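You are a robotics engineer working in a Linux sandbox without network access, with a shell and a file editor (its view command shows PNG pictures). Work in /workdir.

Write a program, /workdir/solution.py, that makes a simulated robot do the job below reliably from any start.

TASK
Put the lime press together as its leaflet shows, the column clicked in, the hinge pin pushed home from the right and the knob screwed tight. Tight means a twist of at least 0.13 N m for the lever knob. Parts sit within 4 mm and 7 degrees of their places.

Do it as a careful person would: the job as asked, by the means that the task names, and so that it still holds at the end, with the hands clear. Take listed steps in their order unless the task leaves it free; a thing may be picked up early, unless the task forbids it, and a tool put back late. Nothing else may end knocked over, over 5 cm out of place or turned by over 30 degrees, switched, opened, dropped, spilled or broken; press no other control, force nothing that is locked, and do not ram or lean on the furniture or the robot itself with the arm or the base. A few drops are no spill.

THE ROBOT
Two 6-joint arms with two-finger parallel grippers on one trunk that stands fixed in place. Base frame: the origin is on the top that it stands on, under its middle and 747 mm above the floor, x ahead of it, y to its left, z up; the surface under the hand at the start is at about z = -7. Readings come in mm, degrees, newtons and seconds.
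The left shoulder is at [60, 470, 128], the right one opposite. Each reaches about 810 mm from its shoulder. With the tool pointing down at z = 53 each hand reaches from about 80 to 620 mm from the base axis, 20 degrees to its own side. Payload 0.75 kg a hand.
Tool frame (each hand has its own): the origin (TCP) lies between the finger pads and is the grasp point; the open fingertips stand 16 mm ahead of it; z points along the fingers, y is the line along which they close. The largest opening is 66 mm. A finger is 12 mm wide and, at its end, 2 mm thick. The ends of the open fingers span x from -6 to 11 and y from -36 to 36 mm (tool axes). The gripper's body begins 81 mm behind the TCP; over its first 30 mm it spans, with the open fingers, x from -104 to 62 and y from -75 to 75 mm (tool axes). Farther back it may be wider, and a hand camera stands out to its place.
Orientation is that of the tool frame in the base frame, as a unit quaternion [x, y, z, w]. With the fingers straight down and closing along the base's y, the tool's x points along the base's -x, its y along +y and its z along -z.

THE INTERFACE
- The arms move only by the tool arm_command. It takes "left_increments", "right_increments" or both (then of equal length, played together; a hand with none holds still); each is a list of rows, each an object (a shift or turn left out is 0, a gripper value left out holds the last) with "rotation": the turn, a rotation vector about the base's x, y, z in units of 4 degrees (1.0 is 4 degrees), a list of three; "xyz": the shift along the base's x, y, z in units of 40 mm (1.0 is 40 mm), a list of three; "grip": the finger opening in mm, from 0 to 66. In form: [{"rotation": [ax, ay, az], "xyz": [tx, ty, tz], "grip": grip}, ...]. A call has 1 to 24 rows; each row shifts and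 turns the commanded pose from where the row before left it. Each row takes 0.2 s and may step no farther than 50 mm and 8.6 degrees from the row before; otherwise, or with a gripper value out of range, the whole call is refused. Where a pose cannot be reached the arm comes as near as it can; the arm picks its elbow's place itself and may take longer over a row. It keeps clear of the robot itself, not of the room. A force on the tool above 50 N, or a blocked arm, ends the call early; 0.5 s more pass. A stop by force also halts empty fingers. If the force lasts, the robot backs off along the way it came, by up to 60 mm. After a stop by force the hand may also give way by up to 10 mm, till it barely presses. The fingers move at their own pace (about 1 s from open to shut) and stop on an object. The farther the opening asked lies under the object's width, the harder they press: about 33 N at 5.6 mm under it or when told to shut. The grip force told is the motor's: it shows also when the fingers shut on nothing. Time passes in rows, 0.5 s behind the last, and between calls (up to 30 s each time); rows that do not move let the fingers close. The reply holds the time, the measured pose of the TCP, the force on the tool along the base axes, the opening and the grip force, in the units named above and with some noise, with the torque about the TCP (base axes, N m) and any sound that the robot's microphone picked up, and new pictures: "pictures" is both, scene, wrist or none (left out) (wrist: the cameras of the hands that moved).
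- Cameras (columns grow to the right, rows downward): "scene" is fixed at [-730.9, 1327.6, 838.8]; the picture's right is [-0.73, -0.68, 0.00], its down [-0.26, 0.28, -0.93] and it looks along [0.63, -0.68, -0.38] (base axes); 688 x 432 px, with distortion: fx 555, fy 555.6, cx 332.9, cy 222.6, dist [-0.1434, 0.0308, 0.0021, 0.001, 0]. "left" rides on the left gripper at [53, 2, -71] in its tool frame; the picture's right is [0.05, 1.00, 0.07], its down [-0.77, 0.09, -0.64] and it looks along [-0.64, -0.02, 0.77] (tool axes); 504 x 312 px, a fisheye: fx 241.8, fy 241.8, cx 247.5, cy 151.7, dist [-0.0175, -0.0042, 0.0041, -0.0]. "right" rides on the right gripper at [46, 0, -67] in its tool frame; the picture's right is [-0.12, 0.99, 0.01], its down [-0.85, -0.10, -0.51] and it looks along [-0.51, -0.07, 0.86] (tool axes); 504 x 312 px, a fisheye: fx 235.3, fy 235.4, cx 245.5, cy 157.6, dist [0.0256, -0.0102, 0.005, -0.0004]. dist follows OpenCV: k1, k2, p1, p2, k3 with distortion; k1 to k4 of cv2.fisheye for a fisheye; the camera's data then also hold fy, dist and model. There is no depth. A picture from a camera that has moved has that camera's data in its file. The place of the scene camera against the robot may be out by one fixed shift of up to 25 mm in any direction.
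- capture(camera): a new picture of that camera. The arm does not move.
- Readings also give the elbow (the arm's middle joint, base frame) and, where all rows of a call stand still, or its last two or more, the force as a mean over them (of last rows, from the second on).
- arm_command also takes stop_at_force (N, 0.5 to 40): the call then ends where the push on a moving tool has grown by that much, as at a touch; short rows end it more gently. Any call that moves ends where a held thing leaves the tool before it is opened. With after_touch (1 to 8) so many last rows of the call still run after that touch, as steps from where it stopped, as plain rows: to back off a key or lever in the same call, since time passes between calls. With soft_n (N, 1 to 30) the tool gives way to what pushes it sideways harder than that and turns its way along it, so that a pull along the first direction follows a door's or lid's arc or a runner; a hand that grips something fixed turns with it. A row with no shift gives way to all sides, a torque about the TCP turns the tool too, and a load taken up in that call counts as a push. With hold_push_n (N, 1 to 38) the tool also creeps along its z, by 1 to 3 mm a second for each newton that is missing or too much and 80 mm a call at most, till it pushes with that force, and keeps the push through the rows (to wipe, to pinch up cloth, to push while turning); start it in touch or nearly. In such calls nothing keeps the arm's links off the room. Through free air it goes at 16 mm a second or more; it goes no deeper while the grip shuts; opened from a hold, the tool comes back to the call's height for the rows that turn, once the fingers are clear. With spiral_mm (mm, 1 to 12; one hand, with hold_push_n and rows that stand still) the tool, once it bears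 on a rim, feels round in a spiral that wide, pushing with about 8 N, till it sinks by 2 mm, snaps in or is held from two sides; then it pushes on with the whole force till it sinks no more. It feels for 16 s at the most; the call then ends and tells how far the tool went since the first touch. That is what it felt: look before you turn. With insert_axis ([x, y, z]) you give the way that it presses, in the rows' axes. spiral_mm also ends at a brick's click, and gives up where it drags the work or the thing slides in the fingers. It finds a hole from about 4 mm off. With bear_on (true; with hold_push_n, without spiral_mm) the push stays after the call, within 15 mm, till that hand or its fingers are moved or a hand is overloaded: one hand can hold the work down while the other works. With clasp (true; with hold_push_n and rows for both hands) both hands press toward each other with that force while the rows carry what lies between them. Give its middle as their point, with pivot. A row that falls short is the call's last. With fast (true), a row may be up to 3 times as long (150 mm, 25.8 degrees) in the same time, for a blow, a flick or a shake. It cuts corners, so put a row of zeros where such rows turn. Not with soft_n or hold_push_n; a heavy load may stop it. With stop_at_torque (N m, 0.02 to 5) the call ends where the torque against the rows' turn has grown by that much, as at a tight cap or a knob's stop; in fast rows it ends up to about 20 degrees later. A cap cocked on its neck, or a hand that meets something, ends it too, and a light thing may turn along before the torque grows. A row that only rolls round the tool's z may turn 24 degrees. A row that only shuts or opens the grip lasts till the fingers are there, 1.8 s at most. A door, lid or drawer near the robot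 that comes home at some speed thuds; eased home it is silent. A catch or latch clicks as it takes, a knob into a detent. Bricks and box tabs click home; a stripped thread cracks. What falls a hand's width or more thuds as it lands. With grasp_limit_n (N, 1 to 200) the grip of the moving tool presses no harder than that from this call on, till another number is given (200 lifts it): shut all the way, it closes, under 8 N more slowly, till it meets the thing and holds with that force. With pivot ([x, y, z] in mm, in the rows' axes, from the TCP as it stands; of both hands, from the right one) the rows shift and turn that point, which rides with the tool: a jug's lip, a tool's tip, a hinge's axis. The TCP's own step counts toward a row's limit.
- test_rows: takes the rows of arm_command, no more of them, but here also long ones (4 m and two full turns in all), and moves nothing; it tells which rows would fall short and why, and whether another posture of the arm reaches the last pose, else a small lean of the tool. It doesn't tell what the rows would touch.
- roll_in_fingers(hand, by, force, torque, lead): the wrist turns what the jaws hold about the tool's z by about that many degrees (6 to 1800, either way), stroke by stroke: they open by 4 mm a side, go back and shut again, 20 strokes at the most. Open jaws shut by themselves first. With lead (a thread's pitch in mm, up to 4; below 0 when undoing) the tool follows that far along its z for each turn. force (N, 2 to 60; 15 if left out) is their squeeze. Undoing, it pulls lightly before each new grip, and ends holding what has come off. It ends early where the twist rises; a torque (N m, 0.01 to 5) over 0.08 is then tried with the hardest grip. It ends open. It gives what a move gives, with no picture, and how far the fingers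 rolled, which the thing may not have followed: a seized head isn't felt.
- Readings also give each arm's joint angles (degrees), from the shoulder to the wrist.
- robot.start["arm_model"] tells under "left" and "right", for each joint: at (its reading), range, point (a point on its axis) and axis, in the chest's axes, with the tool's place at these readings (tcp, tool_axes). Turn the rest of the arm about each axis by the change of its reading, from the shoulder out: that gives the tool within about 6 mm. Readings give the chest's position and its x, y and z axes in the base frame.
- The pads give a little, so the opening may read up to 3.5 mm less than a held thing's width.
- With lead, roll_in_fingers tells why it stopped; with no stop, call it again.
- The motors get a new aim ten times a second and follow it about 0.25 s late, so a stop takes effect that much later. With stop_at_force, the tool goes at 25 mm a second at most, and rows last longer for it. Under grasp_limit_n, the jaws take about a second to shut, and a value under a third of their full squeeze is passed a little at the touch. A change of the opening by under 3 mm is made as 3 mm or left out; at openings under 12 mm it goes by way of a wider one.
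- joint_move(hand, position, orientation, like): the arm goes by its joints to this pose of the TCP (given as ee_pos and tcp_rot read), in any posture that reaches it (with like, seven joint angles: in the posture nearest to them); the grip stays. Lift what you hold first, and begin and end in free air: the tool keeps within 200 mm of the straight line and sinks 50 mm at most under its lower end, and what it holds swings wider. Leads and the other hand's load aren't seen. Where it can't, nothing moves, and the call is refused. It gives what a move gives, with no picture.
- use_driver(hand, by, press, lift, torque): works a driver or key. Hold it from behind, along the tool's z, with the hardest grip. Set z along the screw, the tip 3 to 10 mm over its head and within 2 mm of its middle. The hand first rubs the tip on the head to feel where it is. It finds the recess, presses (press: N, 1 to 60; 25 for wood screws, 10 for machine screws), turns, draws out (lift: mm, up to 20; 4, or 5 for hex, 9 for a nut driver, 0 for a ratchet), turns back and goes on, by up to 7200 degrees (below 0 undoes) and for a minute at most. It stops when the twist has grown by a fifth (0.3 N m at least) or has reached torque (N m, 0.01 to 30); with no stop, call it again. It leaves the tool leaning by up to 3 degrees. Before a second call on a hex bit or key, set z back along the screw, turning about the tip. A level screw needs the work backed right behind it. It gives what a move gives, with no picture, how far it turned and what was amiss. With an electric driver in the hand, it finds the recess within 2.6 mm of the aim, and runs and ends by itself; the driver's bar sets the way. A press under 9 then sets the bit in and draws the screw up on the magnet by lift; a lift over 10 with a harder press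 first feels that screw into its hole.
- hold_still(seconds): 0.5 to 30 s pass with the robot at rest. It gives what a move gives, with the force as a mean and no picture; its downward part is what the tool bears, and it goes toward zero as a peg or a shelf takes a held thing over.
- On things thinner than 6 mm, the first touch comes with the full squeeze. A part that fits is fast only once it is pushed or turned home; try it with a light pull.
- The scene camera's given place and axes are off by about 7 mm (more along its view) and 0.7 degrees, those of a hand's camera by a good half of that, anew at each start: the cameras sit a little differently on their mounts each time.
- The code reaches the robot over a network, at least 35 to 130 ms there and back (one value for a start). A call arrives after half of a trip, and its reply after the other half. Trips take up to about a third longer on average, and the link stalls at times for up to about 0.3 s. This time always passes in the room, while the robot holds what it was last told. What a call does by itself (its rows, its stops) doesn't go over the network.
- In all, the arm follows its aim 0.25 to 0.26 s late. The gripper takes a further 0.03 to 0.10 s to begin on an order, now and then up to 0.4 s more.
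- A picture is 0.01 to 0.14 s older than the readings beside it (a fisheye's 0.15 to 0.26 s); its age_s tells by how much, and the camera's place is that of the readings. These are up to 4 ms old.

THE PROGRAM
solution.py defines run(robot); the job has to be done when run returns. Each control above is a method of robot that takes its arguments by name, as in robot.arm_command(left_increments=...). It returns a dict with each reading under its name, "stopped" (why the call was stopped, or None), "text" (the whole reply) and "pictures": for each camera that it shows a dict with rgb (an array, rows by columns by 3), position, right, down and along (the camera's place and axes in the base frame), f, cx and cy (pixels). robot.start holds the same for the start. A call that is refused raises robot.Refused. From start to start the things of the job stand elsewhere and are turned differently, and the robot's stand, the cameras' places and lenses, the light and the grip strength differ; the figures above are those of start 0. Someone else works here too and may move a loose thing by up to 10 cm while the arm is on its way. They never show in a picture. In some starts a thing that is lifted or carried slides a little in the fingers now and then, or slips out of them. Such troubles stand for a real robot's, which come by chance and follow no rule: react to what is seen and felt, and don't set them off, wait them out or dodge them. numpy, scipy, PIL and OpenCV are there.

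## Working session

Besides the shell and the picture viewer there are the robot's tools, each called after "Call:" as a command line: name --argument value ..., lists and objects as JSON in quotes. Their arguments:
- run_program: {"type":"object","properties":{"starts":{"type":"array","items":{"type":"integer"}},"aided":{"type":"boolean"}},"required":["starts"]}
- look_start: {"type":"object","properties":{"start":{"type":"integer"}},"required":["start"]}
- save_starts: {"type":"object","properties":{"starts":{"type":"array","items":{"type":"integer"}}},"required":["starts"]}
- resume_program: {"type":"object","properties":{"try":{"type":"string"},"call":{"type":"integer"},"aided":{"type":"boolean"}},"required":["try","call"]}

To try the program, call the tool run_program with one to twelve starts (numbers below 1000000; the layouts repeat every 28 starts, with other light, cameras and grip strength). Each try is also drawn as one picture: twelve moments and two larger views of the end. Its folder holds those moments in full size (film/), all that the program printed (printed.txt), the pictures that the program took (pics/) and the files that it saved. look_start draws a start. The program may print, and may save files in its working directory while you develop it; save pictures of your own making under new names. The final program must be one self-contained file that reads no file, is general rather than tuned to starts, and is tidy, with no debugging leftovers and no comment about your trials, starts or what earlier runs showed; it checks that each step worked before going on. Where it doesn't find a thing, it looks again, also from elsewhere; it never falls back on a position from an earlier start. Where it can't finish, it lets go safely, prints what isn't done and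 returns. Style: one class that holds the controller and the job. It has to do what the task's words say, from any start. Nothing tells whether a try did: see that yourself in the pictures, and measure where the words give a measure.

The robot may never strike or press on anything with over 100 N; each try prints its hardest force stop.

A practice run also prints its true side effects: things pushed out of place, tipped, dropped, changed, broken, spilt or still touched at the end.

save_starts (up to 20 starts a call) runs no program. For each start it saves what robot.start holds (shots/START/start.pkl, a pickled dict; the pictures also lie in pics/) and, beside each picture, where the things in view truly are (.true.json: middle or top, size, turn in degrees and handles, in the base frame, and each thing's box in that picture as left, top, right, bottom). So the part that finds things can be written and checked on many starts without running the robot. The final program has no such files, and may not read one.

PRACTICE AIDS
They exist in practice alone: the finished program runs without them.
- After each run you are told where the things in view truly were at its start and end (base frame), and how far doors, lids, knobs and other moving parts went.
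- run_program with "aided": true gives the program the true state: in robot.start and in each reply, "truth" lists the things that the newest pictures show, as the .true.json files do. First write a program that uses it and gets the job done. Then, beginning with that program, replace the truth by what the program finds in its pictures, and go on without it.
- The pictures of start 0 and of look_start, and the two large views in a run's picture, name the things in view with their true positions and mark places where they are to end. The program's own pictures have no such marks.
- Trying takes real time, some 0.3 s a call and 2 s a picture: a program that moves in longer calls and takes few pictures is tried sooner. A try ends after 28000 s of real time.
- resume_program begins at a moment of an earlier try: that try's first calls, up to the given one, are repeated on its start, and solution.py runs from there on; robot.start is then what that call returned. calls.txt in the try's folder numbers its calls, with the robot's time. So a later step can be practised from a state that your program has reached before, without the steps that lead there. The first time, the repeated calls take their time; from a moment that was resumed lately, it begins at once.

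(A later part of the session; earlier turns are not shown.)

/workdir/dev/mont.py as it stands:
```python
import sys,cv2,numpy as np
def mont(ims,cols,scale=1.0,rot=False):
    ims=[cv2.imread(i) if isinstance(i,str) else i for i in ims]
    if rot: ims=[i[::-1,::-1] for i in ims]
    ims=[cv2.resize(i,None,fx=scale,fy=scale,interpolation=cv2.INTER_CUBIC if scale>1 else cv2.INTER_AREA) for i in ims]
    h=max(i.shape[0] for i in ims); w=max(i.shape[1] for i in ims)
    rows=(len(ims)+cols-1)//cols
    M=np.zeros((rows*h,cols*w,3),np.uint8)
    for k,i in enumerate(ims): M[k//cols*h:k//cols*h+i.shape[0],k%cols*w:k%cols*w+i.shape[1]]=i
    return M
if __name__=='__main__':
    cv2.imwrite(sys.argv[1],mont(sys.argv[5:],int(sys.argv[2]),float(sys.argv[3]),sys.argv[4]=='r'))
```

```bash
cd /workdir && cat src/n_seeing.py src/o_planning.py src/g_paths.py
```

```text
    # ------------------------------------------------------------ finding things

    def look(self, hand):
        """A view from the hand's camera, taken with the arm at rest."""
        self.wait(0.5)
        picture = self.robot.capture(camera=hand)["pictures"][hand]
        return prepare(Record(hand=hand, joints=read_joints(self.reply, hand), opening=self.opening(hand),
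                              mount=self.mount[hand], lens=lens_of(picture), rgb=picture["rgb"]), self.errors)

    def survey(self, swing=0.0):
        """Views of the whole table; with a swing of the arms they are taken from other places."""
        views = []
        for hand in HANDS:
            self.travel(hand, PARKED[hand], OPEN)
        for hand in HANDS:
            for posture in [*(np.array(SURVEY[hand]) + swing * np.eye(6)[0]), PARKED[hand]]:
                if arm_room(hand, posture, OPEN, self.obstacles(hand), self.table) > 20:
                    self.travel(hand, posture)
                    views.append(self.look(hand))
        return views

    def shape(self, name):
        return part_shape(name, 1.0 if name == "leaflet" else self.scale)

    def on_table(self, pose):
        return shift(*pose[:2, 3], self.table) @ turn("z", heading(pose[:2, 0]))

    def free_places(self, name, area, step):
        """Places in the area that no other thing takes up, with the levels that a part would lie on there."""
        places = lattice(*area, step).ravel()
        spots = [at_height(places, self.table)]
        for other, height in (("rack", RACK_TOP), ("base", PLATE_TOP)):
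            if other in self.things and other != name:
                spots.append(at_height(places[under(self.things[other], places, 4)], self.table + self.scale * height))
        spots, taken = np.concatenate(spots), KDTree(np.r_[self.clutter, fixture_cloud()])
        spots = spots[taken.query(spots + 12 * UP, distance_upper_bound=16)[0] > 15]
        for other, body in self.things.items():
            for corners in body.shape.cells.corners if other != name else ():
                local = apply(inverse(body.pose), spots + 6 * UP)
                spots = spots[((local < corners.min(axis=0)) | (local > corners.max(axis=0))).any(axis=1)]
        return flat(spots), spots[:, 2]

    def rated(self, name, views, found):
        """Bodies fitted to the poses that a search found, the likeliest first."""
        others, bodies = [body for other, body in self.things.items() if other != name], []
        lean = 7 if name in ("pin", "lever", "funnel") else 1
        for score, pose in found:
            body = body_of(self.shape(name), pose, np.array([5, 5, 1.5 + lean / 2, lean, lean, 6]))
            fit(views, [body], others, (2, 1) if name in SEATS else (6, 3, 1.5))
            body.merit = body.support + min(score, 0.7)
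            bodies.append(body)
        return sorted(bodies, key=lambda body: -body.merit)

    def sightings(self, name, views, area=WORK_AREA, tipped=False):
        """Where in the area a part may stand upright, or lie in any other way."""
        shape, rests, found = self.shape(name), resting_poses(name, self.scale), []
        bare = blanked(views, [body for other, body in self.things.items() if other == "leaflet"])
        for rest in rests[1:] if tipped else rests[:1]:
            step = 8 if name == "base" else 5 if tipped and name not in TONES else 4
            places, levels = self.free_places(name, area, step)
            if name in TONES:
                core = at_height(places, levels + apply(rest, shape.core)[2])
                likely = tone_share(views, core, TONES[name]) > (0.55 if TONES[name] == GREEN else 0.4)
                places, levels = places[likely], levels[likely]
            if name == "column" and not tipped:
                levels[:] = self.table + self.scale * RACK_TOP
            if name == "funnel" and not tipped and "rack" in self.things:
                seat = apply(self.things["rack"].pose, self.scale * FUNNEL_IN_RACK)
                places, levels = np.r_[places, flat(seat)], np.r_[levels, seat[2]]
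            upright = abs(rest[2, 2]) > 0.98
            yaws = ([0] if upright and name in ROUND else [0, 45, 90, 135] if upright and name == "column"
                    else np.arange(0, 360, 4 if shape.radius > 60 else 10 if name == "pin" else 20))
            if len(places):
                found += search(bare, shape, rest, TONES.get(name, BRIGHT), places, levels, yaws, step)
        return self.rated(name, views, sorted(found, key=lambda item: -item[0])[:10])

    def keep(self, name, bodies):
        if bodies and bodies[0].support > CLEAR:
            self.things[name] = bodies[0]

    def calibrate_on(self, views):
        """Finds the arms' errors, the table's height and the size of the press, and with them its green parts."""
        fingers = [finger_sight([view for view in views if view.hand == hand]) for hand in HANDS]
        errors = calibrate(np.zeros(24), [], [], fingers, blurs=(12, 8, 4, 2, 1))[0]
        links = link_views([prepare(view, errors) for view in views])
        self.errors = calibrate(errors, views, links, fingers, blurs=(20, 8, 3, 1.2, 0.7))[0]
        self.table, self.scale, self.things = -4.0, 1.0, {}
        for names, blurs in ((("base",), (5, 2.5, 1.2)), (("holder", "head"), (2, 1, 0.7))):
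            for name in names:
                for body in self.sightings(name, views)[:1]:
                    if name == "base" or (body.support > SURE and abs(body.pose[2, 3] - self.table) < 5):
                        self.things[name], body.pose = body, self.on_table(body.pose)
            self.errors, rise, growth = calibrate(self.errors, views, links, fingers, [*self.things.values()], blurs)
            self.table, self.scale = self.table + rise, self.scale * growth
            for name, body in self.things.items():
                body.shape = self.shape(name)

    def find_surroundings(self, views):
        """Finds the leaflet, the rack with the column, and all coloured things that are no part of the job."""
        places = lattice(*WORK_AREA, 14).ravel()
        for name, tone, yaws in (("leaflet", BRIGHT, np.arange(-30, 31, 3)), ("rack", WOOD, np.arange(0, 360, 6))):
            found = search(views, self.shape(name), np.eye(4), tone, places, np.full(len(places), self.table), yaws, 14)
            self.keep(name, self.rated(name, views, found))
        if "rack" in self.things:
            seat = self.things["rack"].pose @ shift(*self.scale * COLUMN_IN_RACK)
            self.keep("column", self.rated("column", views, [(0.5, seat), (0.5, seat @ turn("z", 90))]))
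        self.keep("lever", self.sightings("lever", views))
        places = lattice(WORK_AREA[0], WORK_AREA[1] + 200j, 6)
        vivid = tone_share(blanked(views, self.things.values()), at_height(places.ravel(), self.table + 30), VIVID)
        vivid = ndimage.binary_fill_holes(vivid.reshape(places.shape) > 0.6)
        for body in self.things.values():
            vivid &= ~under(body, places, 15)
        places = places[ndimage.binary_dilation(ndimage.binary_opening(vivid), iterations=1)]
        self.clutter = np.concatenate([at_height(places, self.table + z) for z in (15, 35, 57)])

    def find_small_parts(self, views, names):
        """Gives these parts the places that suit them best together; one that stands nowhere may lie tipped."""

        def worth(choice):
            cores = [apply(body.pose, body.shape.core) for body in choice if body]
            apart = all(norm(a - b) > 20 for a, b in itertools.combinations(cores, 2))
            return apart * sum(body.merit for body in choice if body)

        for tipped in (False, True):
            missing = [name for name in names if name not in self.things]
            options = [[body for body in self.sightings(name, views, tipped=tipped) if body.support > SURE] + [None]
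                       for name in missing]
            best = max(itertools.product(*options), key=worth)
            self.things.update({name: body for name, body in zip(missing, best) if body})

    # ------------------------------------------------------------ planning

    def in_press(self, name):
        return in_press(name, self.scale)

    def seat(self, name):
        """Where a part belongs, going by the part that guides it."""
        guide = GUIDES[name][0]
        return self.things[guide].pose @ inverse(self.in_press(guide)) @ self.in_press(name)

    def reach(self, hand, name, pose, grip, cloud, seated=False, limit=np.inf):
        """The cost of taking or leaving a part at a pose with a grip, and the part's turn that suits this best."""
        way = -pose[:3, 0] if seated and name == "pin" else UP
        if seated and name == "pin" and way[1] * np.sign(SHOULDER[hand][1]) < -0.15:
            return np.inf, None  # The arm that backs the press would have to cross this one.
        short = SHORT.get(name, 0) * seated
        lift = self.scale * GUIDES[name][1] + 22 - short if seated else LIFT + 15 * (name == "column")
        poses = [pose @ spin for spin in symmetries(name, self.scale)]
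        for failed in () if seated else self.failed_grips:
            poses = [pose for pose in poses if np.abs((pose @ grip.tool - failed) / (0.3, 0.3, 0.3, 25)).max() > 1]
        cost, index = easiest(hand, [shift(*short * way) @ pose @ grip.tool for pose in poses], lift * way,
                              min(grip.width + 6, OPEN) if seated else grip.opening, cloud, self.table, limit)
        return cost, None if index is None else poses[index]

    def ways(self, name, pose, cloud, seated=False):
        """The hands and grips that can take a part from a pose or leave it there, the easiest first."""
        ways = []
        for hand, grip in itertools.product(HANDS, grips_for(name, self.scale)):
            if not seated or grip.cost < SHIFT_ONLY:
                cost, turned = self.reach(hand, name, pose, grip, cloud, seated)
                if turned is not None:
                    ways.append(Record(hand=hand, grip=grip, start=turned, cost=cost + grip.cost))
        return sorted(ways, key=lambda way: way.cost)

    def best_move(self, name, ways, goal, cloud, seated=False, limit=np.inf):
        """The best of the ways to take a part that also bring it to the goal, or None."""
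        best = None
        for way in ways:
            if way.cost < limit and (not seated or way.grip.cost < SHIFT_ONLY):
                cost, turned = self.reach(way.hand, name, goal, way.grip, cloud, seated, limit - way.cost)
                if turned is not None:
                    limit = way.cost + cost
                    best = Record(**{**vars(way), "cost": limit, "spin": inverse(goal) @ turned, "goal": turned})
        return best

    def press_before(self, name, base):
        """Points on the press, as far as it is built before this part, and on what stays round it."""
        earlier = ["base", *SEATS][:list(SEATS).index(name) + 1]
        clouds = [apply(base @ self.in_press(other), self.shape(other).cloud).T for other in earlier]
        return np.concatenate([self.obstacles(without=["base", *SEATS]), *clouds], axis=1)

    def site_for_press(self):
        """A path for the base to where both arms can work on the press, and the parts that lie in its way."""
        loose = [name for name in SEATS if name != "column"]
        fixed = self.obstacles(without=["base", *loose]).T
        clouds = [apply(self.things[name].pose, self.shape(name).cloud) for name in loose]
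        routes = slides(self.things["base"], [fixed[fixed[:, 2] < self.table + 100], *clouds])
        ways = {name: self.ways(name, self.things[name].pose, self.after(name)) for name in SEATS}
        effort = routes.steps / 6 + 2 * (routes.steps > 0) + 999 * (routes.met & 1)
        effort += sum(DETOUR[name] * (routes.met >> bit & 1) for bit, name in enumerate(loose, 1))
        effort += (np.maximum(210 - np.abs(routes.origins), 0) / 30) ** 2
        stretch = 0
        for hand, ahead, easy in (("left", BOWL_X, 560), ("left", 0, 540), ("right", 0, 490), ("right", STUD_X, 430)):
            reach = np.abs(routes.origins + ahead * routes.turns - flat(SHOULDER[hand]))
            stretch += (np.maximum(reach - easy, 0) / 40) ** 2
        sites = []
        for node in np.argsort(effort + stretch)[:4000]:
            if len(sites) < 36 and effort[node] < 99 and all(
                    np.hypot(abs(routes.origins[node] - routes.origins[site.node]) / 55,
                             abs(routes.turns[node] - routes.turns[site.node]) / 0.33) > 1 for site in sites):
                site = Record(node=node, path=[], cost=effort[node],
                              blocking=[name for bit, name in enumerate(loose, 1) if routes.met[node] >> bit & 1])
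                while node >= 0:
                    site.path.insert(0, shift(*at_height(routes.origins[node], self.table))
                                     @ turn("z", np.angle(routes.turns[node], deg=True)))
                    node = routes.before[node]
                self.rate_site(site, ways, min((other.cost for other in sites), default=np.inf))
                sites.append(site)
        return min(sites, key=lambda site: site.cost)

    def after(self, name):
        """Points on what still lies about when it is this part's turn."""
        return self.obstacles(without=["base", *SEATS][:list(SEATS).index(name) + 2])

    def rate_site(self, site, ways, limit):
        """Adds the cost of fitting the parts at a site, and notes those that the press would hem in."""
        base = site.path[-1]
        for name in SEATS:
            if site.cost < limit:
                site.cost += self.fitting_cost(name, base, None if name in site.blocking else ways[name])
        for name in SEATS:
            if site.cost < limit and ways[name] and name not in site.blocking:
                cloud = np.concatenate([self.after(name), *(self.press_before(name, base @ turn("z", off))
                                                            for off in (-5, 5))], axis=1)
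                cramped = self.ways(name, self.things[name].pose, cloud)
                if not cramped or cramped[0].cost > ways[name][0].cost + DETOUR[name]:
                    site.blocking.append(name)
                    site.cost += DETOUR[name]

    def fitting_cost(self, name, base, ways):
        """How hard it is to fit a part to a press at this pose: in one of these ways, or else by a detour."""
        seat, cloud = base @ self.in_press(name), self.press_before(name, base)
        any_way = [Record(hand=hand, grip=grip, cost=grip.cost) for grip in grips_for(name, self.scale) for hand in HANDS]
        best = self.best_move(name, any_way, seat, cloud, True)
        if not best or ways is None:
            return best.cost if best else 100
        direct = self.best_move(name, ways, seat, cloud, True, best.cost + DETOUR[name])
        return direct.cost if direct else best.cost + DETOUR[name]

    def move_aside(self, name, base, path=()):
        """The best move that stands a part off the path, where it can be taken for a press at this pose."""
        cloud = np.concatenate([self.obstacles(without=[name]),
                                *(apply(pose, self.shape("base").cloud[::3]).T for pose in path[::-3])], axis=1)
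        body = self.things[name]
        if body.hand:
            taking = [Record(hand=body.hand, grip=Record(**{**vars(body.pinch), "tool": inverse(body.grip)}), cost=0)]
        else:
            taking = self.ways(name, body.pose, self.obstacles(without=[name]))
        seating = self.ways(name, base @ self.in_press(name), self.press_before(name, base), True)
        taking, seating = ([way for hand in HANDS for way in [way for way in ways if way.hand == hand][:6]]
                           for ways in (taking, seating))
        here, best, limit = flat(self.things[name].pose[:3, 3]), None, np.inf
        for place in sorted(lattice(120 - 480j, 560 + 330j, 30).ravel(), key=lambda place: abs(place - here)):
            for yaw in range(0, 360, 360 if name in ROUND else 30) if taking and seating else ():
                toll = abs(place - here) / 200
                if toll + min(way.cost for way in taking) + min(way.cost for way in seating) > limit - 0.5:
                    break
                goal = shift(*at_height(place, self.table)) @ turn("z", yaw) @ resting_poses(name, self.scale)[0]
                room = part_room(self.shape(name), goal, cloud)
                toll += (FAR - room) / 12
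                onward = room > 18 and self.best_move(name, seating, goal, cloud, limit=limit - toll)
                move = onward and self.best_move(name, taking, goal, cloud, limit=limit - toll - onward.cost)
                if move:
                    best, limit = move, toll + onward.cost + move.cost
                    best.onward = onward.cost
        return best



# ---------------------------------------------------------------- room to move

FAR = 40.0
FINGER_BONUS = 8.0


@functools.cache
def fixture_cloud():
    """The robot's mast and the feet of its arms."""
    mast = [lathe([(0, 0), (55, 0), (55, 50), (40, 100), (0, 100)], 16),
            moved(shift(z=100) @ turn("y", -15), block(-20, 20, -25, 25, 0, 400))]
    foot = [block(-200, 105, -105, 105, 0, 12), lathe([(0, 12), (72, 12), (72, 70), (0, 70)], 16)]
    feet = [moved(shift(*SHOULDER[hand][:2]), solid) for hand in HANDS for solid in foot]
    return cloud_of(shape_of(mast + feet).faces, 14)


@functools.cache
def arm_clouds():
    return [cloud_of(capped(list(corners.reshape(2, 4, 3))).faces, 14) for corners in arm_cells(50).corners]


@functools.cache
def hand_shape(opening):
    return shape_of([capped(list(corners.reshape(2, 4, 3)), trust=0) for corners in arm_cells(opening).corners[:10]])


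def arm_cloud(hand, q):
    links = link_poses(hand, q)
    return np.concatenate([apply(links[k], cloud) for k, cloud in zip(arm_cells(50).links, arm_clouds())])


def gaps(cells, frames, cloud, floor):
    """How far each cell, placed in its frame, stays from the cloud and the floor."""
    axes, origins = frames[:, :3, :3].transpose(0, 2, 1), frames[:, None, :3, 3]
    corners, normals = cells.corners @ axes + origins, cells.planes[..., :3] @ axes
    offsets = cells.planes[..., 3] - dot(normals, origins)
    low, high = corners.min(axis=1) - FAR, corners.max(axis=1) + FAR
    result = np.minimum(low[:, 2] + FAR - floor, FAR)
    result[10:] = FAR
    for group in np.split(np.arange(len(corners)), [k for k in (6, 10) if k < len(corners)]):
        inside = (cloud > low[group].min(axis=0)[:, None]) & (cloud < high[group].max(axis=0)[:, None])
        distance = normals[group] @ cloud[:, inside.all(axis=0)] + offsets[group, :, None]
        result[group] = np.minimum(result[group], distance.max(axis=1).min(axis=1, initial=FAR))
    return result


def arm_room(hand, q, opening, cloud, floor):
    """The arm's least distance from anything.  The fingers may come closer than the rest."""
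    cells = arm_cells(round(opening))
    room = gaps(cells, np.array(link_poses(hand, q))[cells.links], cloud, floor)
    return min(room[:6].min() + FINGER_BONUS, room[6:].min())


def part_room(shape, pose, cloud, floor=-np.inf):
    return gaps(shape.cells, pose[None], cloud, floor).min()


def joint_distance(a, b):
    """Roughly how far the hand travels between two postures."""
    return norm((a - b) * (8, 7, 6, 3.5, 3.5, 2))


def raised(hand, q, height):
    """The posture with the tool higher, and drawn toward the shoulder as far as that takes."""
    tool = forward(hand, q)
    inward = -turn("z", q[0])[:2, 0]
    options = (joints_for(hand, shift(*inward * back, height) @ tool, 8) for back in range(0, 240, 20))
    return next((option for option in options if option is not None and option[4] > 12), q)


def find_route(hand, start, goal, room, margin):
    """Postures that lead from start to goal with the margin kept, or as much of it as the two ends allow."""
    ends = [(end, room(end) - 2) for end in (start, goal)]

    def free(a, b):
        stations = np.linspace(a, b, int(3 + joint_distance(a, b) / 20))
        return all(room(q) >= min(margin, *(least + margin * joint_distance(q, end) / 150 for end, least in ends))
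                   for q in (*stations[2::4], *stations[::4], *stations[1::2]))

    nodes = [start, goal] + [raised(hand, end, height) for end in (start, goal) for height in (40, 100, 170, 250)]
    nodes += [np.r_[end[0], shoulder, 85, end[3:]] for end in (start, goal) for shoulder in (-15, -45)]
    dice, tested = np.random.default_rng(0), {}
    for _ in range(4):
        cost = joint_distance(np.array(nodes)[:, None], np.array(nodes)) + 30
        while True:
            for (i, j), passable in tested.items():
                cost[i, j] = cost[j, i] = cost[i, j] * passable
            behind, path = dijkstra(cost, indices=1, return_predecessors=True)[1], [0]
            if behind[0] < 0:
                break
            while path[-1] != 1:
                i, j = path[-1], behind[path[-1]]
                if (i, j) not in tested:
                    tested[i, j] = free(nodes[i], nodes[j])
                if not tested[i, j]:
                    break
                path.append(j)
            else:
                return [nodes[k] for k in path]
        extra = [node + dice.normal(0, (10, 10, 10, 15, 15, 40)) for node in nodes[:14]]
        nodes += [q for q in extra if q[4] > 12 and joints_for(hand, forward(hand, q), 8) is not None
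                  and room(q) > margin]
    return None


def paced(hand, postures, pace):
    """The path through the postures, cut into rows of at most that many mm; it starts and ends gently."""
    path = []
    for a, b in zip(postures, postures[1:]):
        tools = [forward(hand, q) for q in np.linspace(a, b, 9)]
        steps = np.array([step_between(one, two) for one, two in zip(tools, tools[1:])])
        count = int(1 + 8.3 * max(norm(steps[:, :3]).max() / pace, norm(steps[:, 3:]).max() / min(8.4, pace / 3)))
        path += list(np.linspace(a, b, count + 1)[1:])
    if len(path) > 2 and pace > 15:
        path = [0.6 * postures[0] + 0.4 * path[0], *path[:-1],
                *(path[-1] + rest * (path[-2] - path[-1]) for rest in (0.4, 0.1, 0))]
    return path


def slides(base, clouds):
    """Every pose to which the base can be slid: poses, the pose before each, and the clouds met on the way.

    The first cloud stays where it is; the others may be cleared away, and count as one bit each.
    """
    half = (base.shape.high - base.shape.low)[:2] / 2 + 11
    middle = flat(apply(base.pose, base.shape.core))
    places = middle + lattice(*(12 * np.round((corner - middle) / 12) for corner in (90 - 400j, 600 + 150j)), 12)
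    turns = flat(base.pose[:2, 0]) * np.exp(1j * np.radians(np.arange(0, 360, 10)))
    met, near = np.zeros((2, len(turns), *places.shape), int)
    for (k, spin), (bit, cloud) in itertools.product(enumerate(turns), enumerate(clouds)):
        points, spots = (at_height(items / spin, 0)[..., :2] / half for items in (flat(cloud), places))
        room = KDTree(points).query(spots, p=np.inf, distance_upper_bound=1.2)[0]
        met[k] += (room < 1) << bit
        near[k] += (room < 1.2) << bit
    nodes, start = np.arange(met.size).reshape(met.shape), np.abs(places - middle).argmin()
    toll = (1 + 2 * (near > 0) + 10.0 * np.bitwise_count(met) + 1000 * (met & 1)).ravel().astype(float)
    graph = sparse.csr_array((met.size, met.size))
    for step in itertools.product((-1, 0, 1), repeat=3):
        a, b = (grid[:, 1:-1, 1:-1].ravel() for grid in (nodes, np.roll(nodes, step, (0, 1, 2))))
        graph += sparse.csr_array((norm(step) * toll[b], (a, b)), graph.shape)
    far, before = dijkstra(graph, indices=start, return_predecessors=True)
    met, steps = met.ravel(), np.where(np.isfinite(far), 0, 999)
    met[start] = 0
    for node in np.argsort(far)[1:np.isfinite(far).sum()]:
        met[node], steps[node] = met[node] | met[before[node]], steps[before[node]] + 1
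    turns = np.repeat(turns, places.size)
    origins = np.tile(places.ravel(), len(nodes)) - turns * flat(base.shape.core)
    return Record(origins=origins, turns=turns, before=before, met=met | (near.ravel() & ~1), steps=steps)
```

```bash
cd /workdir && cat dev/harness.py dev/whole.py dev/ed.py dev/sm dev/lg dev/show.py dev/calls.py; ls dev runs | head -120
```

```text
"""Development wrapper: counts calls, logs them, saves states and fits."""
import lib,traceback
from lib import *
class Spy:
    def __init__(s,r,n=0): s.r=r;s.start=r.start;s.Refused=r.Refused;s.n=n;s.log=[];s.truth={}
    def __getattr__(s,k):
        def f(**kw):
            rep=getattr(s.r,k)(**kw);s.n+=1;s.log.append((s.n,k,kw,{a:b for a,b in rep.items() if a not in('pictures','text') and (a!='truth' or k=='capture')}))
            for t in rep.get('truth') or []: s.truth[NAMES.get(t['name'],t['name'])]=t
            if rep.get('stopped'): say(s.n,'STOPPED',rep['stopped'])
            if rep.get('heard'): say(s.n,'HEARD',rep['heard'])
            return rep
        return f
_out=None
def say(*a):
    global _out
    if _out is None: _out=open('log.txt','a')
    print(*[np.round(x,2) if isinstance(x,(float,np.ndarray)) else x for x in a],file=_out,flush=True)
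def raw(v): return Record(**{**{k:x for k,x in vars(v).items() if k not in('image','clear')},'rgb':os.getcwd()+f'/v/{v.n}.png'})
class Dev(PressBuilder):
    def __init__(s,robot,state=None):
        if robot: os.makedirs('v',exist_ok=True);lib.print=lambda *a:(say(s.robot.n,'!!',*a))
        if state is None: super().__init__(Spy(robot))
        else: s.restore(pickle.load(open(state,'rb')) if isinstance(state,str) else state);s.robot=Spy(robot,s.n) if robot else None;s.reply=robot.start if robot else s.last
    def state(s):
        d={k:x for k,x in vars(s).items() if k not in('robot','reply','things','shots','fitted','quiet')}
        d['things']={n:Record(**{**vars(b),'shape':None}) for n,b in s.things.items()};d['n']=s.robot.n;d['truth']=s.robot.truth;d['last']={a:b for a,b in s.reply.items() if a not in('pictures','truth')};return pickle.loads(pickle.dumps(d))
    def restore(s,d):
        s.failed_grips=[];vars(s).update(d)
        for n,b in s.things.items(): b.shape=s.shape(n)
    def save(s,tag): pickle.dump(s.state(),open(f'state_{tag}.pkl','wb'));say('==',tag,'call',s.robot.n,'t',s.reply['time'],'cpu',round(time.process_time()))
    def look(s,h):
        v=super().look(h);v.n=s.robot.n;cv2.imwrite(f'v/{v.n}.png',v.rgb[...,::-1]);pickle.dump(raw(v),open(f'v/{v.n}.pkl','wb'));return v
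    def measure(s,views,spreads,*a,**k):
        keep=lib.fit;got=[];lib.fit=lambda *x:got.extend(keep(*x))
        try: B=super().measure(views,spreads,*a,**k)
        finally: lib.fit=keep
        if s.robot:
            s.shots.append((views,spreads,a,B,got))
            if not s.quiet: s.note(s.state(),*s.shots.pop())
        return B
    shots=[];quiet=False
    def note(s,st,views,spreads,a,B,got,tag=''):
        f=f'v/m{s.robot.n:04d}'
        while os.path.exists(f+'.pkl'): f+='b'
        pickle.dump((st,[raw(v) for v in views],spreads,a,[b.pose for b in B]+[v.pose for v in got]),open(f+'.pkl','wb'))
        ch=lambda n,b:to_six(inverse(b.about)@b.pose@inverse(st['things']['base' if n=='press' else n].pose)@b.about).round(1)
        say(s.robot.n,'m'+tag,*[f'{n} s{b.support:.2f}/{b.seen:.0f} {ch(n,b)}' for n,b in zip(spreads,B)])
    def confirm(s,views,name,*a,**k):
        if not s.robot: return super().confirm(views,name,*a,**k)
        st=s.state();s.quiet=True;s.shots=[]
        try: r=super().confirm(views,name,*a,**k)
        finally: s.quiet=False
        P=s.things['base' if name=='press' else name].pose
        s.note(st,*max(s.shots,key=lambda x:x[3][0].support+np.allclose(x[3][0].pose,P)),str(len(s.shots))+('' if r else 'NO'));s.shots=[];return r
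    def advance(s,hand,goal,*a,**k):
        n=s.robot.n;r=super().advance(hand,goal,*a,**k);e=step_between(s.tool(hand),goal);say(s.robot.n,f'adv {r:.1f} n{s.robot.n-n}',e[:3].round(1),f'r{norm(e[3:]):.1f} F',np.round(s.reply[hand+'_force']).astype(int));return r
    def set_grip(s,hand,*a,**k):
        r=super().set_grip(hand,*a,**k);a[0]<1 and say(s.robot.n,'grip',s.opening(hand),s.reply[hand+'_gripper_force']);return r
    def explore(s):
        super().explore();say('scale',s.scale,'table',s.table,*[f'{n[:3]}{b.support*100:.0f}' for n,b in s.things.items()]);s.save('survey')
    def site_for_press(s):
        r=super().site_for_press();say('site',r.path[-1][:2,3],heading(r.path[-1][:2,0]),r.blocking,len(r.path),r.cost);return r
    def grasp(s,n,w):
        say(s.robot.n,'# grasp',n,w.hand,f'c{w.cost:.1f}',to_six(w.grip.tool).round());s.save(f'{s.robot.n}');super().grasp(n,w)
    def fit_part(s,n): s.save(f'{n}_{s.robot.n}');super().fit_part(n);say(s.robot.n,'## fitted',n,np.array(s.off_seat(n)))
    def line_up(s,n): s.save(f'{n}_taken_{s.robot.n}');super().line_up(n);s.save(f'{n}_lined_{s.robot.n}')
    def take_stock(s,n): s.save(f'stock_{s.robot.n}');super().take_stock(n)
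    def stroke(s,*a): r=super().stroke(*a);say(s.robot.n,'stroke',np.array(r));return r
def guarded(c,f):
    try: f()
    except Exception: say('!! CRASH','\n'.join(l[:160] for l in traceback.format_exc(-4).split('\n')[1:] if l.strip(' ^~')))
    c.save('end');pickle.dump(c.robot.log,open('calls.pkl','wb'))
def view(v,e):
    if isinstance(v,str): v=pickle.load(open(v,'rb'))
    if isinstance(v.rgb,str): v.rgb=cv2.imread(v.rgb)[...,::-1].copy()
    return prepare(v,e)
def shot(path):
    st,V,spreads,a,poses=pickle.load(open(path,'rb'));c=Dev(None,st);return c,[view(v,c.errors) for v in V],spreads,a,poses
def survey_views(run):
    d=f'/workdir/runs/{run}';c=Dev(None,d+'/state_survey.pkl');N=sorted(int(os.path.basename(f)[:-4]) for f in glob.glob(d+'/v/[0-9]*.pkl'))
    return c,[view(f'{d}/v/{n}.pkl',c.errors) for n in N if n<=c.n][-17:]
import sys; sys.path.insert(0,'/workdir/dev')
from harness import *
def run(robot):
    c=Dev(robot);guarded(c,c.build)
def sub(f,a,b,n=1):
    f='/workdir/src/'+f;s=open(f).read();assert a in s,(f,a);assert n!=1 or s.count(a)==1,('many',a);open(f,'w').write(s.replace(a,b))
def between(f,a,b,new):
    f='/workdir/src/'+f;s=open(f).read();i=s.index(a);j=s.index(b,i+1) if b else len(s);open(f,'w').write(s[:i]+new+s[j:])
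def redef(f,new):
    """replace the def whose name starts new"""
    import re
    new=new.strip('\n');head=re.search(r'^( *)def (\w+)\(',new,re.M);ind=head.group(1)
    f='/workdir/src/'+f;L=open(f).read().split('\n');i=next(k for k,l in enumerate(L) if l.startswith(head.group(0)))
    j=next((k for k in range(i+1,len(L)) if L[k].strip() and len(L[k])-len(L[k].lstrip())<=len(ind)),len(L))
    while not L[j-1].strip(): j-=1
    open(f,'w').write('\n'.join(L[:i]+new.split('\n')+L[j:]))
#!/bin/bash
# summary of runs
for d in /workdir/runs/${1}*; do echo "$(basename $d): $(grep -E '^scale|^site|!!|## fitted|STOPPED|HEARD|== end' $d/log.txt | sed 's/^[0-9]* ## fitted \(...\)[a-z]* /\1/;s/Trying again, as//;s/STOPPED stopped in row [0-9]* (\(.\)[a-z]* hand):/STOP\1/;s/; the commanded.*//;s/ and bears again.*//;s/  */ /g;s/\[ /[/g;s/\(\.[0-9]\)[0-9]/\1/g' | cut -c1-${2:-110} | tr '\n' '|')"; done
#!/bin/bash
# lg RUN [from to]
d=$(ls -d /workdir/runs/${1} /workdir/runs/${1}* 2>/dev/null | if [ -d "/workdir/runs/${1}" ] && [ -n "$1" ]; then head -1; else tail -1; fi)
sed 's/  */ /g;s/\[ /[/g;s/ \]/]/g;s/np.float64//g;s/-0\. /0 /g;s/-0\.\]/0]/g;s/\([0-9]\)\. /\1 /g;s/\([0-9]\)\.\]/\1]/g;s/\([[ -]\)0\./\1./g' $d/log.txt | awk -v a=${2:-0} -v b=${3:-99999} '{if ($1 ~ /^[0-9]+$/) n=$1; if (n+0>=a && n+0<=b && ($1!="==" || $2=="end")) print}'
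"""show.py RUN call[b..][n][:zoomhalf] ... : overlays of saved measurements (n = no marks); zoom centres on the nose, with c on the middle"""
from harness import *
d=sorted(glob.glob(f'/workdir/runs/{sys.argv[1]}*'))[0];ims=[];zoom=any(':' in a for a in sys.argv[2:])
for a in sys.argv[2:]:
    a,_,z=a.partition(':');n=int(a.rstrip('nbc'));c,V,sp,_,poses=shot(f'{d}/v/m{n:04d}'+'b'*a.count('b')+'.pkl');B=[body_of(press_shape(tuple(c.done),c.scale) if k=='press' else c.shape(k),p) for k,p in zip(sp,poses)];k0=list(sp)[0]
    for v,p in zip(V,poses[len(sp):]): v.pose=p
    for v in V:
        im=overlay(v,B,*((apply(B[0].pose,B[0].shape.middle if 'c' in a else c.scale*np.array(NOSES.get(k0,(0,0,0)))),float(z),330) if z else (None,None,504)),blockers=[b for k,b in c.things.items() if k not in sp and not('press' in sp and k in c.done)]+c.hands(),draw='n' not in a);cv2.putText(im,f'{n} {v.hand}',(4,14),0,.5,(255,255,255));ims.append(im)
cv2.imwrite('/tmp/a.png',mont(ims,min(len(ims),(3 if len(ims) in(5,6) else 4) if zoom else 2 if len(ims) in(2,4) else 3)))
from harness import *
d=sorted(glob.glob(f'/workdir/runs/{sys.argv[1]}*'))[0];h=sys.argv[2]
for n,k,kw,r in pickle.load(open(d+'/calls.pkl','rb')):
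    if int(sys.argv[3])<=n<=int(sys.argv[4]) and k!='capture':
        R=kw.get(h+'_increments',[]);print(n,k[:4],len(R),'cmd',40*np.sum([x['xyz'] for x in R],axis=0).round(3) if R else '','pos',r[h+'_ee_pos'],'q',read_joints(r,h),'F',r[h+'_force'],'o',r[h+'_opening'],r[h+'_gripper_force'],r['stopped'] or '')
dev:
__pycache__
cal11.pkl
cal12.pkl
cal12b.pkl
calls.py
cam.py
dims.py
ed.py
harness.py
hyst.py
hyst2.py
kfit.py
kfit2.py
kin.py
lay.py
lg
lib.py
mock.py
mont.py
quant.py
sfm.py
show.py
sm
survey_pick.py
t1.py
t10.py
t11.py
t12.py
t13.py
t2.py
t3.py
t4.py
t5.py
t6.py
t7.py
t8.py
t9.py
torq.py
whole.py

runs:
002_start1
004_start0
005_start11
006_start11
007_start26
008_start11
009_start11
010_start22
010_start3
011_start0
011_start1
011_start10
011_start13
011_start15
011_start18
011_start19
011_start22
011_start26
011_start3
011_start6
011_start9
012_start11
013_start11
014_start11
015_start11
016_start11
017_start11
018_start11
019_start11
020_start11
021_start11
022_start11
023_start11
024_start11
025_start11
026_start11
027_start11
028_start11
029_start11
030_start11
031_start11
032_start11
033_start11
034_start11
035_start11
036_start11
037_start1
037_start11
037_start6
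037_start9
038_start6
039_start6
040_start1
040_start11
040_start12
040_start14
040_start6
040_start9
```

```bash
cd /workdir/dev && ./lg 040_start9 | tail -n 150 | cut -c1-170; cat lib.py
```

```text
126 adv -.3 n4 [.9 -.6 .9] r0.4 F [-4 4 0]
127 grip 13.9 31.7
131 m1 column s0.82/111 [-.2 .4 -.3 .3 .2 0]
134 m1 column s0.79/112 [-.5 0 0 0 -.1 0]
139 m2 press s0.72/181 [-4.6 -4.2 .8 .1 0 10.2]
143 adv .5 n3 [-1.5 -.7 -.5] r0.2 F [1 -2 -1]
151 m column s0.69/309 [-1 0 -.8 0 -.3 .1] press s0.72/344 [-.2 -.5 .3 0 0 .4]
151 m column s0.70/308 [-1.4 0 -1.3 0 .1 0] base s0.72/350 [-.1 .1 .2 .1 0 0]
161 adv .8 n10 [-.2 -.2 -.8] r0.4 F [1 -7 0]
164 adv -.1 n3 [.3 -.6 .1] r0.5 F [-1 -2 1]
173 adv 4.9 n9 [.5 .8 -4.9] r0.4 F [-1 2 8]
182 HEARD snap
182 adv 29.5 n9 [.1 1 -29.3] r1.4 F [-2 3 16]
187 ## fitted column [0 0 0]
187 # grasp cup right c0.1 [-1 0 46 0 160 0]
191 m1 cup s0.66/169 [-.1 -.6 .1 .1 -.2 -.3]
196 adv .0 n4 [-.4 .5 0] r0.3 F [0 -2 2]
197 grip 52.4 31.7
200 m1 cup s0.72/165 [-.2 -.9 .3 -.4 -.4 -.1]
204 m1 cup s0.72/165 [-.1 0 0 0 -.2 0]
209 m1 press s0.70/431 [.8 .7 .1 0 .1 .1]
212 adv .0 n2 [-.2 .4 0] r0.3 F [0 1 1]
220 m cup s0.64/244 [.1 0 -.1 0 .1 0] press s0.70/626 [.1 -.1 -.2 0 .1 .3]
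220 m cup s0.65/244 [0 0 -.1 0 0 0] base s0.67/467 [0 -.1 0 .1 -.1 0]
220 adv -.6 n0 [-.2 .4 .6] r0.5 F [0 0 1]
229 adv 4.4 n9 [-.9 -.7 -4.4] r0.5 F [0 -1 8]
237 m1 press s0.71/425 [.2 -.3 0 0 .1 -.1]
237 m1 cup s0.65/244 [.4 0 .6 .1 .1 -.1]
237 ## fitted cup [0 0 0]
237 # grasp holder right c1.9 [5 0 28 -166 0 69]
242 m1 holder s0.69/176 [.6 -.4 .2 0 0 -.1]
247 adv .4 n4 [1.1 -1.1 .3] r0.1 F [1 1 1]
248 grip 30.4 31.7
251 m1 holder s0.63/248 [.3 -.9 -.4 0 .3 .3]
255 m7 holder s0.59/249 [0 0 -.1 .1 -.1 .1]
260 m1 press s0.64/138 [-.5 -1.1 -1.2 -.1 0 .6]
263 adv -.9 n2 [-.7 -.2 .9] r0.3 F [5 4 1]
270 m holder s0.59/418 [0 0 0 .1 -.1 -.1] press s0.66/289 [1.4 1.8 2.5 0 0 -.1]
270 m holder s0.59/417 [.1 .1 -.2 -.1 0 0] column s0.69/156 [-.2 .1 .4 -.1 .1 -.3]
283 adv .9 n13 [.2 .5 -1] r0.3 F [2 1 1]
300 adv 1.0 n17 [.3 -.6 -1] r0.4 F [2 0 1]
312 adv 3.0 n12 [-.4 0 -2.9] r0.7 F [0 -3 12]
320 m1 press s0.73/232 [-.4 .3 -1 -.1 0 -.4]
320 m4 holder s0.57/272 [-.5 .4 -.8 .9 .7 -.5]
320 ## fitted holder [0 0 0]
320 # grasp funnel right c2.9 [-1 0 46 0 160 0]
324 m2 funnel s0.58/215 [1.5 .6 -.1 -1.2 -.1 -.8]
329 adv -.5 n4 [-.3 .1 .5] r0.2 F [-4 -5 0]
330 grip 60.5 32.2
333 m7 funnel s0.59/246 [.2 -.1 -.3 .1 0 .4]
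336 m7 funnel s0.58/247 [0 0 0 .1 0 0]
341 m2 press s0.57/589 [-.7 -.7 0 .1 .1 -.5]
344 adv -.4 n2 [-.2 .7 .5] r0.3 F [2 2 1]
351 m funnel s0.61/381 [0 -.1 .1 0 -.2 0] press s0.59/914 [0 -.1 -.9 .1 0 .2]
351 m funnel s0.61/381 [.1 0 -.1 0 .1 0] holder s0.53/352 [-.1 -.2 -.5 .5 .3 -.2]
355 adv .7 n4 [-.1 0 -.7] r0.2 F [1 1 2]
365 adv 4.9 n10 [-1.1 -.2 -4.9] r0.7 F [3 0 12]
373 m1 press s0.62/610 [0 .5 .4 -.1 0 .1]
373 m4 funnel s0.57/299 [.5 0 -.4 .7 .3 .2]
373 ## fitted funnel [0 0 0]
373 # grasp cone right c2.5 [0 0 21 0 165 0]
377 m1 cone s0.75/88 [-.1 .1 -.1 0 .5 -.1]
383 adv .3 n5 [-.1 0 -.3] r0.1 F [1 0 3]
384 grip 36.9 32.0
387 m1 cone s0.69/93 [-.2 -.2 -.3 .1 .5 .3]
390 m1 cone s0.63/94 [.7 0 -1 0 -4.9 0]
395 m2 press s0.54/697 [.4 .1 -.1 .1 .1 .4]
398 adv -.0 n2 [0 -.9 0] r0.3 F [0 2 2]
405 m cone s0.63/152 [.2 -.1 .9 0 6.1 0] press s0.57/1022 [-.1 .1 -.1 -.1 0 .1]
405 m cone s0.64/151 [.1 .1 -.4 0 -.3 0] funnel s0.54/231 [.1 -.1 .5 .2 0 .1]
416 adv -.7 n11 [-.1 0 .7] r0.1 F [0 0 2]
416 adv -9.9 n0 [-.1 -.1 9.9] r0.1 F [0 0 2]
420 adv 5.4 n4 [-.2 -.9 -5.4] r0.6 F [0 -1 11]
428 m1 press s0.60/720 [.4 .2 .2 0 0 -.2]
428 m4 cone s0.56/66 [.3 1 .6 .9 .3 0]
428 ## fitted cone [0 0 0]
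428 # grasp spring right c1.0 [-5 0 41 0 140 0]
432 m2 spring s0.52/80 [0 -.1 -1.4 .9 .3 1.1]
437 adv .7 n4 [-.6 -.6 -.9] r0.2 F [2 0 2]
438 grip 31.6 32.0
441 m7 spring s0.50/84 [-5.5 -.5 6.4 .2 -2.5 0]
444 m7 spring s0.54/84 [-.5 .1 .9 -.1 1 .1]
449 m2 press s0.59/257 [.2 .4 -.7 0 -.1 .3]
452 adv .1 n2 [-1.2 .1 0] r0.2 F [4 5 2]
459 m spring s0.39/177 [2.7 -.9 -2.9 .3 .3 -.2] press s0.63/471 [-.5 -.1 -.2 0 -.1 .1]
459 m spring s0.41/175 [.3 .4 -.5 -.1 .6 .1] column s0.71/158 [.4 -.3 .6 0 0 -.2]
475 adv 3.3 n16 [-.2 -.2 -3.3] r0.4 F [1 2 7]
480 adv -2.1 n4 [.4 .5 -2.1] r0.4 F [-2 -2 -3]
484 m spring s0.42/128 [-.4 .8 3.8 -.2 -4.7 .1] press s0.64/239 [-4 5.5 -.4 0 0 -.4]
484 m spring s0.37/128 [-1.3 -.3 1.8 .1 .5 -.1] column s0.71/89 [3.2 -4.3 -.3 .1 .2 -.1]
493 adv 3.1 n9 [.8 .3 -3] r0.4 F [-4 0 5]
494 STOPPED stopped in row 2 (right hand): it sank and bears again, or is held from two sides; the commanded pose is now the measured one
498 m spring s0.33/125 [.3 .1 -2.6 0 -3 0] press s0.64/233 [1.9 -2.3 -1 0 0 .2]
498 m spring s0.30/126 [-.1 -.4 -.1 0 .3 0] column s0.73/72 [.4 -.7 .1 0 0 -.1]
512 adv .5 n14 [4.1 -2.9 -.4] r0.7 F [1 12 4]
523 adv 3.6 n11 [3.9 -2.5 -3.4] r1.1 F [-1 11 14]
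531 m2 press s0.59/387 [1.2 -2.4 2 0 0 -.1]
531 m4 spring s0.49/106 [-.5 -1.2 1 1.5 1 0]
531 ## fitted spring [0 0 0]
531 # grasp head right c0.4 [2 0 30 -176 0 39]
535 m1 head s0.67/148 [-.3 -.2 0 .8 .1 -.2]
540 adv .5 n4 [-.2 -.1 -.6] r0.4 F [1 0 2]
541 grip 31.0 31.5
544 m1 head s0.71/147 [.2 -.2 0 0 .7 -.2]
547 m1 head s0.68/149 [0 0 -.1 0 -.3 0]
552 m2 press s0.57/209 [-.9 -2.5 .3 0 0 -.3]
555 adv -.3 n2 [.1 0 .3] r0.3 F [5 7 0]
562 m head s0.65/311 [0 0 .2 -.1 .4 -.1] press s0.58/406 [1.8 1.3 .7 .1 0 .5]
562 m head s0.64/311 [0 0 -.1 0 -.1 0] column s0.69/77 [.1 .8 .1 -.1 -.1 -.2]
576 adv -.4 n14 [0 -.5 .4] r0.3 F [4 7 -1]
583 adv .7 n7 [.2 .9 -.7] r0.3 F [-1 1 -2]
594 adv 3.5 n11 [-.1 .3 -3.5] r0.6 F [1 -2 12]
602 m2 press s0.60/235 [-.2 .4 0 -.1 .1 -.1]
602 m4 head s0.58/224 [-.3 .5 -.7 .7 .9 -.6]
602 ## fitted head [0 0 0]
602 # grasp lever right c2.2 [103 0 42 0 160 0]
606 m1 lever s0.78/94 [.6 1.2 .7 0 -.1 -.3]
612 adv .0 n5 [-.3 .8 .2] r0.2 F [-1 -6 0]
613 grip 15.2 31.9
616 m1 lever s0.74/89 [.2 -.1 0 .2 -.2 0]
620 m1 lever s0.68/91 [.3 -.1 -.1 0 .3 0]
625 m1 press s0.61/214 [-.8 -.5 -.8 0 0 -.1]
629 adv -2.5 n3 [1.4 -.5 2.5] r0.4 F [1 2 1]
636 m lever s0.58/312 [-.1 0 -.1 .1 -.6 0] press s0.61/523 [1 .5 .7 0 0 0]
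636 m lever s0.58/310 [.1 0 -.2 -.1 0 .1] column s0.65/65 [0 .5 .5 -.1 0 -.1]
645 adv -.8 n9 [.5 -.3 .8] r0.1 F [3 7 1]
646 adv .1 n1 [.5 .4 -.2] r0.1 F [4 7 2]
658 adv 1.5 n12 [-.2 0 -1.5] r0.4 F [0 0 10]
666 m1 press s0.62/306 [-.2 -.5 -.1 -.1 0 .9]
666 m1 lever s0.65/242 [-.2 0 -.8 .7 1.4 -.9]
666 ## fitted lever [0 0 0]
666 # grasp pin left c1.1 [-5 0 20 0 180 0]
671 m2NO pin s0.24/44 [-3.9 -3.5 -.4 -.1 .1 -.4]
671 !! Trying again, as the pin isn't where it was.
681 m2 press s0.53/1062 [-1.7 -1.4 -.5 .2 -.1 -.9]
681 m6NO pin s0.33/29 [218.9 199.3 208 -10.3 5.9 154.3]
700 !! Trying again, as no hand can move the pin.
710 m2 press s0.52/1064 [.1 .1 0 .1 0 .1]
710 m6NO pin s0.35/36 [164.3 -14.6 199.1 3.4 14 101.8]
783 !! Trying again, as no hand can move the pin.
793 m2 press s0.53/1088 [-.2 -.2 .1 0 0 -.1]
793 m6NO pin s0.33/33 [39.9 -138.9 213.9 -9.2 -9.2 165.2]
813 !! Trying again, as no hand can move the pin.
823 m2 press s0.53/1074 [.2 -.3 0 0 0 0]
823 m6NO pin s0.32/37 [88.2 -49.8 215.3 -16.8 1.6 -103.2]
895 !! Trying again, as no hand can move the pin.
905 m2 press s0.52/1071 [-.1 .2 -.2 0 0 0]
905 m6NO pin s0.33/38 [62.3 -118.6 224.1 3.5 2.4 166]
925 !! Giving up, as no hand can move the pin. Not fitted: pin, knob
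== end call 927 t 1247.1 cpu 117
import pickle,sys,glob,time,os
sys.path.insert(0,'/workdir/dev')
os.environ.setdefault('OPENBLAS_NUM_THREADS','1')
import linecache
_src=''.join(open(_f).read() for _f in sorted(glob.glob('/workdir/src/*.py')));linecache.cache['SRC']=(len(_src),None,_src.splitlines(True),'SRC');exec(compile(_src,'SRC','exec'))
from mont import mont
np.set_printoptions(precision=2,suppress=True,linewidth=200)
NAMES={'lime press base':'base','steel juice cup':'cup','funnel holder':'holder','press funnel':'funnel','strainer cone':'cone','return spring':'spring','press head':'head','press lever':'lever','hinge pin':'pin','press column':'column','lever knob':'knob','press parts rack':'rack'}
def rawview(s,pose):
    p=s['pic'];img=channels(p['rgb'])
    dark=(cv2.GaussianBlur(p['rgb'].max(2),(0,0),2)<62).astype(np.uint8)&(img[...,1]<img[...,0]*1.2+3);dark=cv2.morphologyEx(dark,cv2.MORPH_OPEN,np.ones((5,5)));n,lab,st,_=cv2.connectedComponentsWithStats(dark)
    bad=np.isin(lab,[i for i in range(1,n) if st[i,4]>3000]);bad[[0,-1]]=1;bad[:,[0,-1]]=1
    return Record(hand=s['cam'],lens=lens_of(p),pose=pose,image=img,rgb=p['rgb'],clear=1-cv2.dilate(bad.astype(np.uint8),np.ones((9,9))),grain=5.,tag=s['tag'])
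def load11():
    S=sum([pickle.load(open(f'/workdir/runs/{d}/log.pkl','rb'))['shots'] for d in ['005_start11','006_start11']],[])
    C=pickle.load(open('/workdir/dev/cal11.pkl','rb'))[0][0][1]
    return S,[rawview(s,c) for s,c in zip(S,C)]
def overlay(v,bodies,centre=None,half=None,n=480,blockers=(),draw=True):
    if centre is None: x0=y0=0;k=n/504;size=(n,int(312*k))
    else:
        c=project(v,np.array(centre,float));h=half*v.lens.focal[0]/norm(centre-v.pose[:3,3]);x0,y0=c-h;k=n/(2*h);size=(n,n)
    im=cv2.warpAffine(np.ascontiguousarray(v.rgb[...,::-1]),np.array([[k,0,-k*x0],[0,k,-k*y0]]),size,flags=cv2.INTER_CUBIC)
    for i,b in enumerate(bodies if draw else []):
        e=visible_edges(v,b,[*bodies,*blockers])
        for s in (e.spots-[x0,y0])*k: cv2.circle(im,(int(s[0]*16),int(s[1]*16)),14,[(255,0,255),(0,0,255),(255,255,0),(0,255,255),(255,80,0)][i%5],-1,cv2.LINE_AA,4)
    return np.ascontiguousarray(im[::-1,::-1])
def plane(v,F,xr,yr,k=6,grid=10):
    x=np.arange(xr[0],xr[1],1/k);y=np.arange(yr[1],yr[0],-1/k);W=apply(F,np.stack(np.broadcast_arrays(x[None],y[:,None],0),-1))
    im=sample(np.ascontiguousarray(v.rgb[...,::-1]),project(v,W),cv2.INTER_CUBIC)
    for gx in range(int(np.ceil(xr[0]/grid))*grid,xr[1],grid):
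        cv2.putText(im,str(gx),(int((gx-xr[0])*k)-6,10),0,.35,(255,255,255))
        for gy in range(int(np.ceil(yr[0]/grid))*grid,yr[1],grid):
            cv2.drawMarker(im,(int((gx-xr[0])*k),int((yr[1]-gy)*k)),(255,0,255),0,4)
            cv2.putText(im,str(gy),(0,int((yr[1]-gy)*k)+3),0,.35,(255,255,255))
    return im
import json
def from_pics(d,start):
    st=pickle.load(open(f'/workdir/shots/{start}/start.pkl','rb'));S=[]
    for f in sorted(glob.glob(d+'/pics/*.json'))[3:]:
        p=json.load(open(f));h=f.split('_')[-1][:-5]
        if h not in HANDS: continue
        p['rgb']=cv2.imread(f[:-4]+'png')[...,::-1].copy();m=inverse(read_tool(st,h))@camera_pose(st['pictures'][h])
        S.append(dict(cam=h,pic=p,tag='',mount=m,q=joints_for(h,camera_pose(p)@inverse(m),-3)))
    return S
def truth_of(k):
    T={}
    for f in glob.glob(f'/workdir/shots/{k}/pics/*.true.json'):
        for t in json.load(open(f))['things']: T[NAMES.get(t['name'],t['name'])]=t
    return T
def true11():
    S,V=load11();o,MT=pickle.load(open('/workdir/dev/cal11.pkl','rb'));o=o[0][0]
    for s,v in zip(S,V):
        i=12*HANDS.index(v.hand);v.clear=clear_of_fingers(v.lens,MT[v.hand]@from_six(o[i+6:i+12]),s['read'][v.hand+'_opening'],v.rgb.shape)
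    return S,V
def masked(v):
    im=(255*(v.rgb[...,::-1]/255.)**.6).astype(np.uint8).copy();cv2.drawContours(im,cv2.findContours(v.clear,cv2.RETR_LIST,1)[0],-1,(255,0,255));return im
K12=[0,1,3,6,9,10,13,15,18,19,22,26]
def survey_of(k): return pickle.load(open(f'/workdir/runs/011_start{k}/survey.pkl','rb'))[0]
def true_pose(n,t,s):
    z=t['foot_top_z'][0];P=shift(*t['centre'][:2],z)
    if n=='pin': return P@turn('z',t['yaw']+180)@shift(-9.15*s)
    if n=='leaflet': return P@turn('z',t['yaw']+90)@shift(-t['size'][1]/2)
    return P@turn('z',t['yaw']-90)@shift(-s*dict(base=50,holder=45.6,head=42.5,lever=72.8).get(n,0))
def cal_of(k,f='cal12.pkl'):
    V=survey_of(k);e,z,L=pickle.load(open('/workdir/dev/'+f,'rb'))[k][:3]
    sights=[finger_sight([v for v in V if v.hand==h]) for h in HANDS]
    for v in V: prepare(v,e)
    return V,e,sights,[Record(a=V[i],b=V[j],one=a,two=b) for i,j,a,b in L]
def true_world(k):
    from mock import Mock
    c=PressBuilder(Mock(k));T=truth_of(k);T.update(json.load(open('/workdir/dev/extra_truth.json')).get(str(k),{}) if os.path.exists('/workdir/dev/extra_truth.json') else {});T['leaflet']=T.get('lime press leaflet');c.scale=T['base']['size'][1]/160;c.table=T['base']['foot_top_z'][0]
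    for n in ('base',*SEATS,'leaflet'):
        if T.get(n): c.things[n]=body_of(c.shape(n),true_pose(n,T[n],c.scale));c.things[n].pose[2,3]=max(c.things[n].pose[2,3],c.table)
    y=T['column']['yaw']%180-270;c.things['rack']=body_of(c.shape('rack'),shift(*T['column']['centre'][:2],c.table)@turn('z',y)@shift(*-c.scale*COLUMN_IN_RACK[:2]))
    return c,T
```

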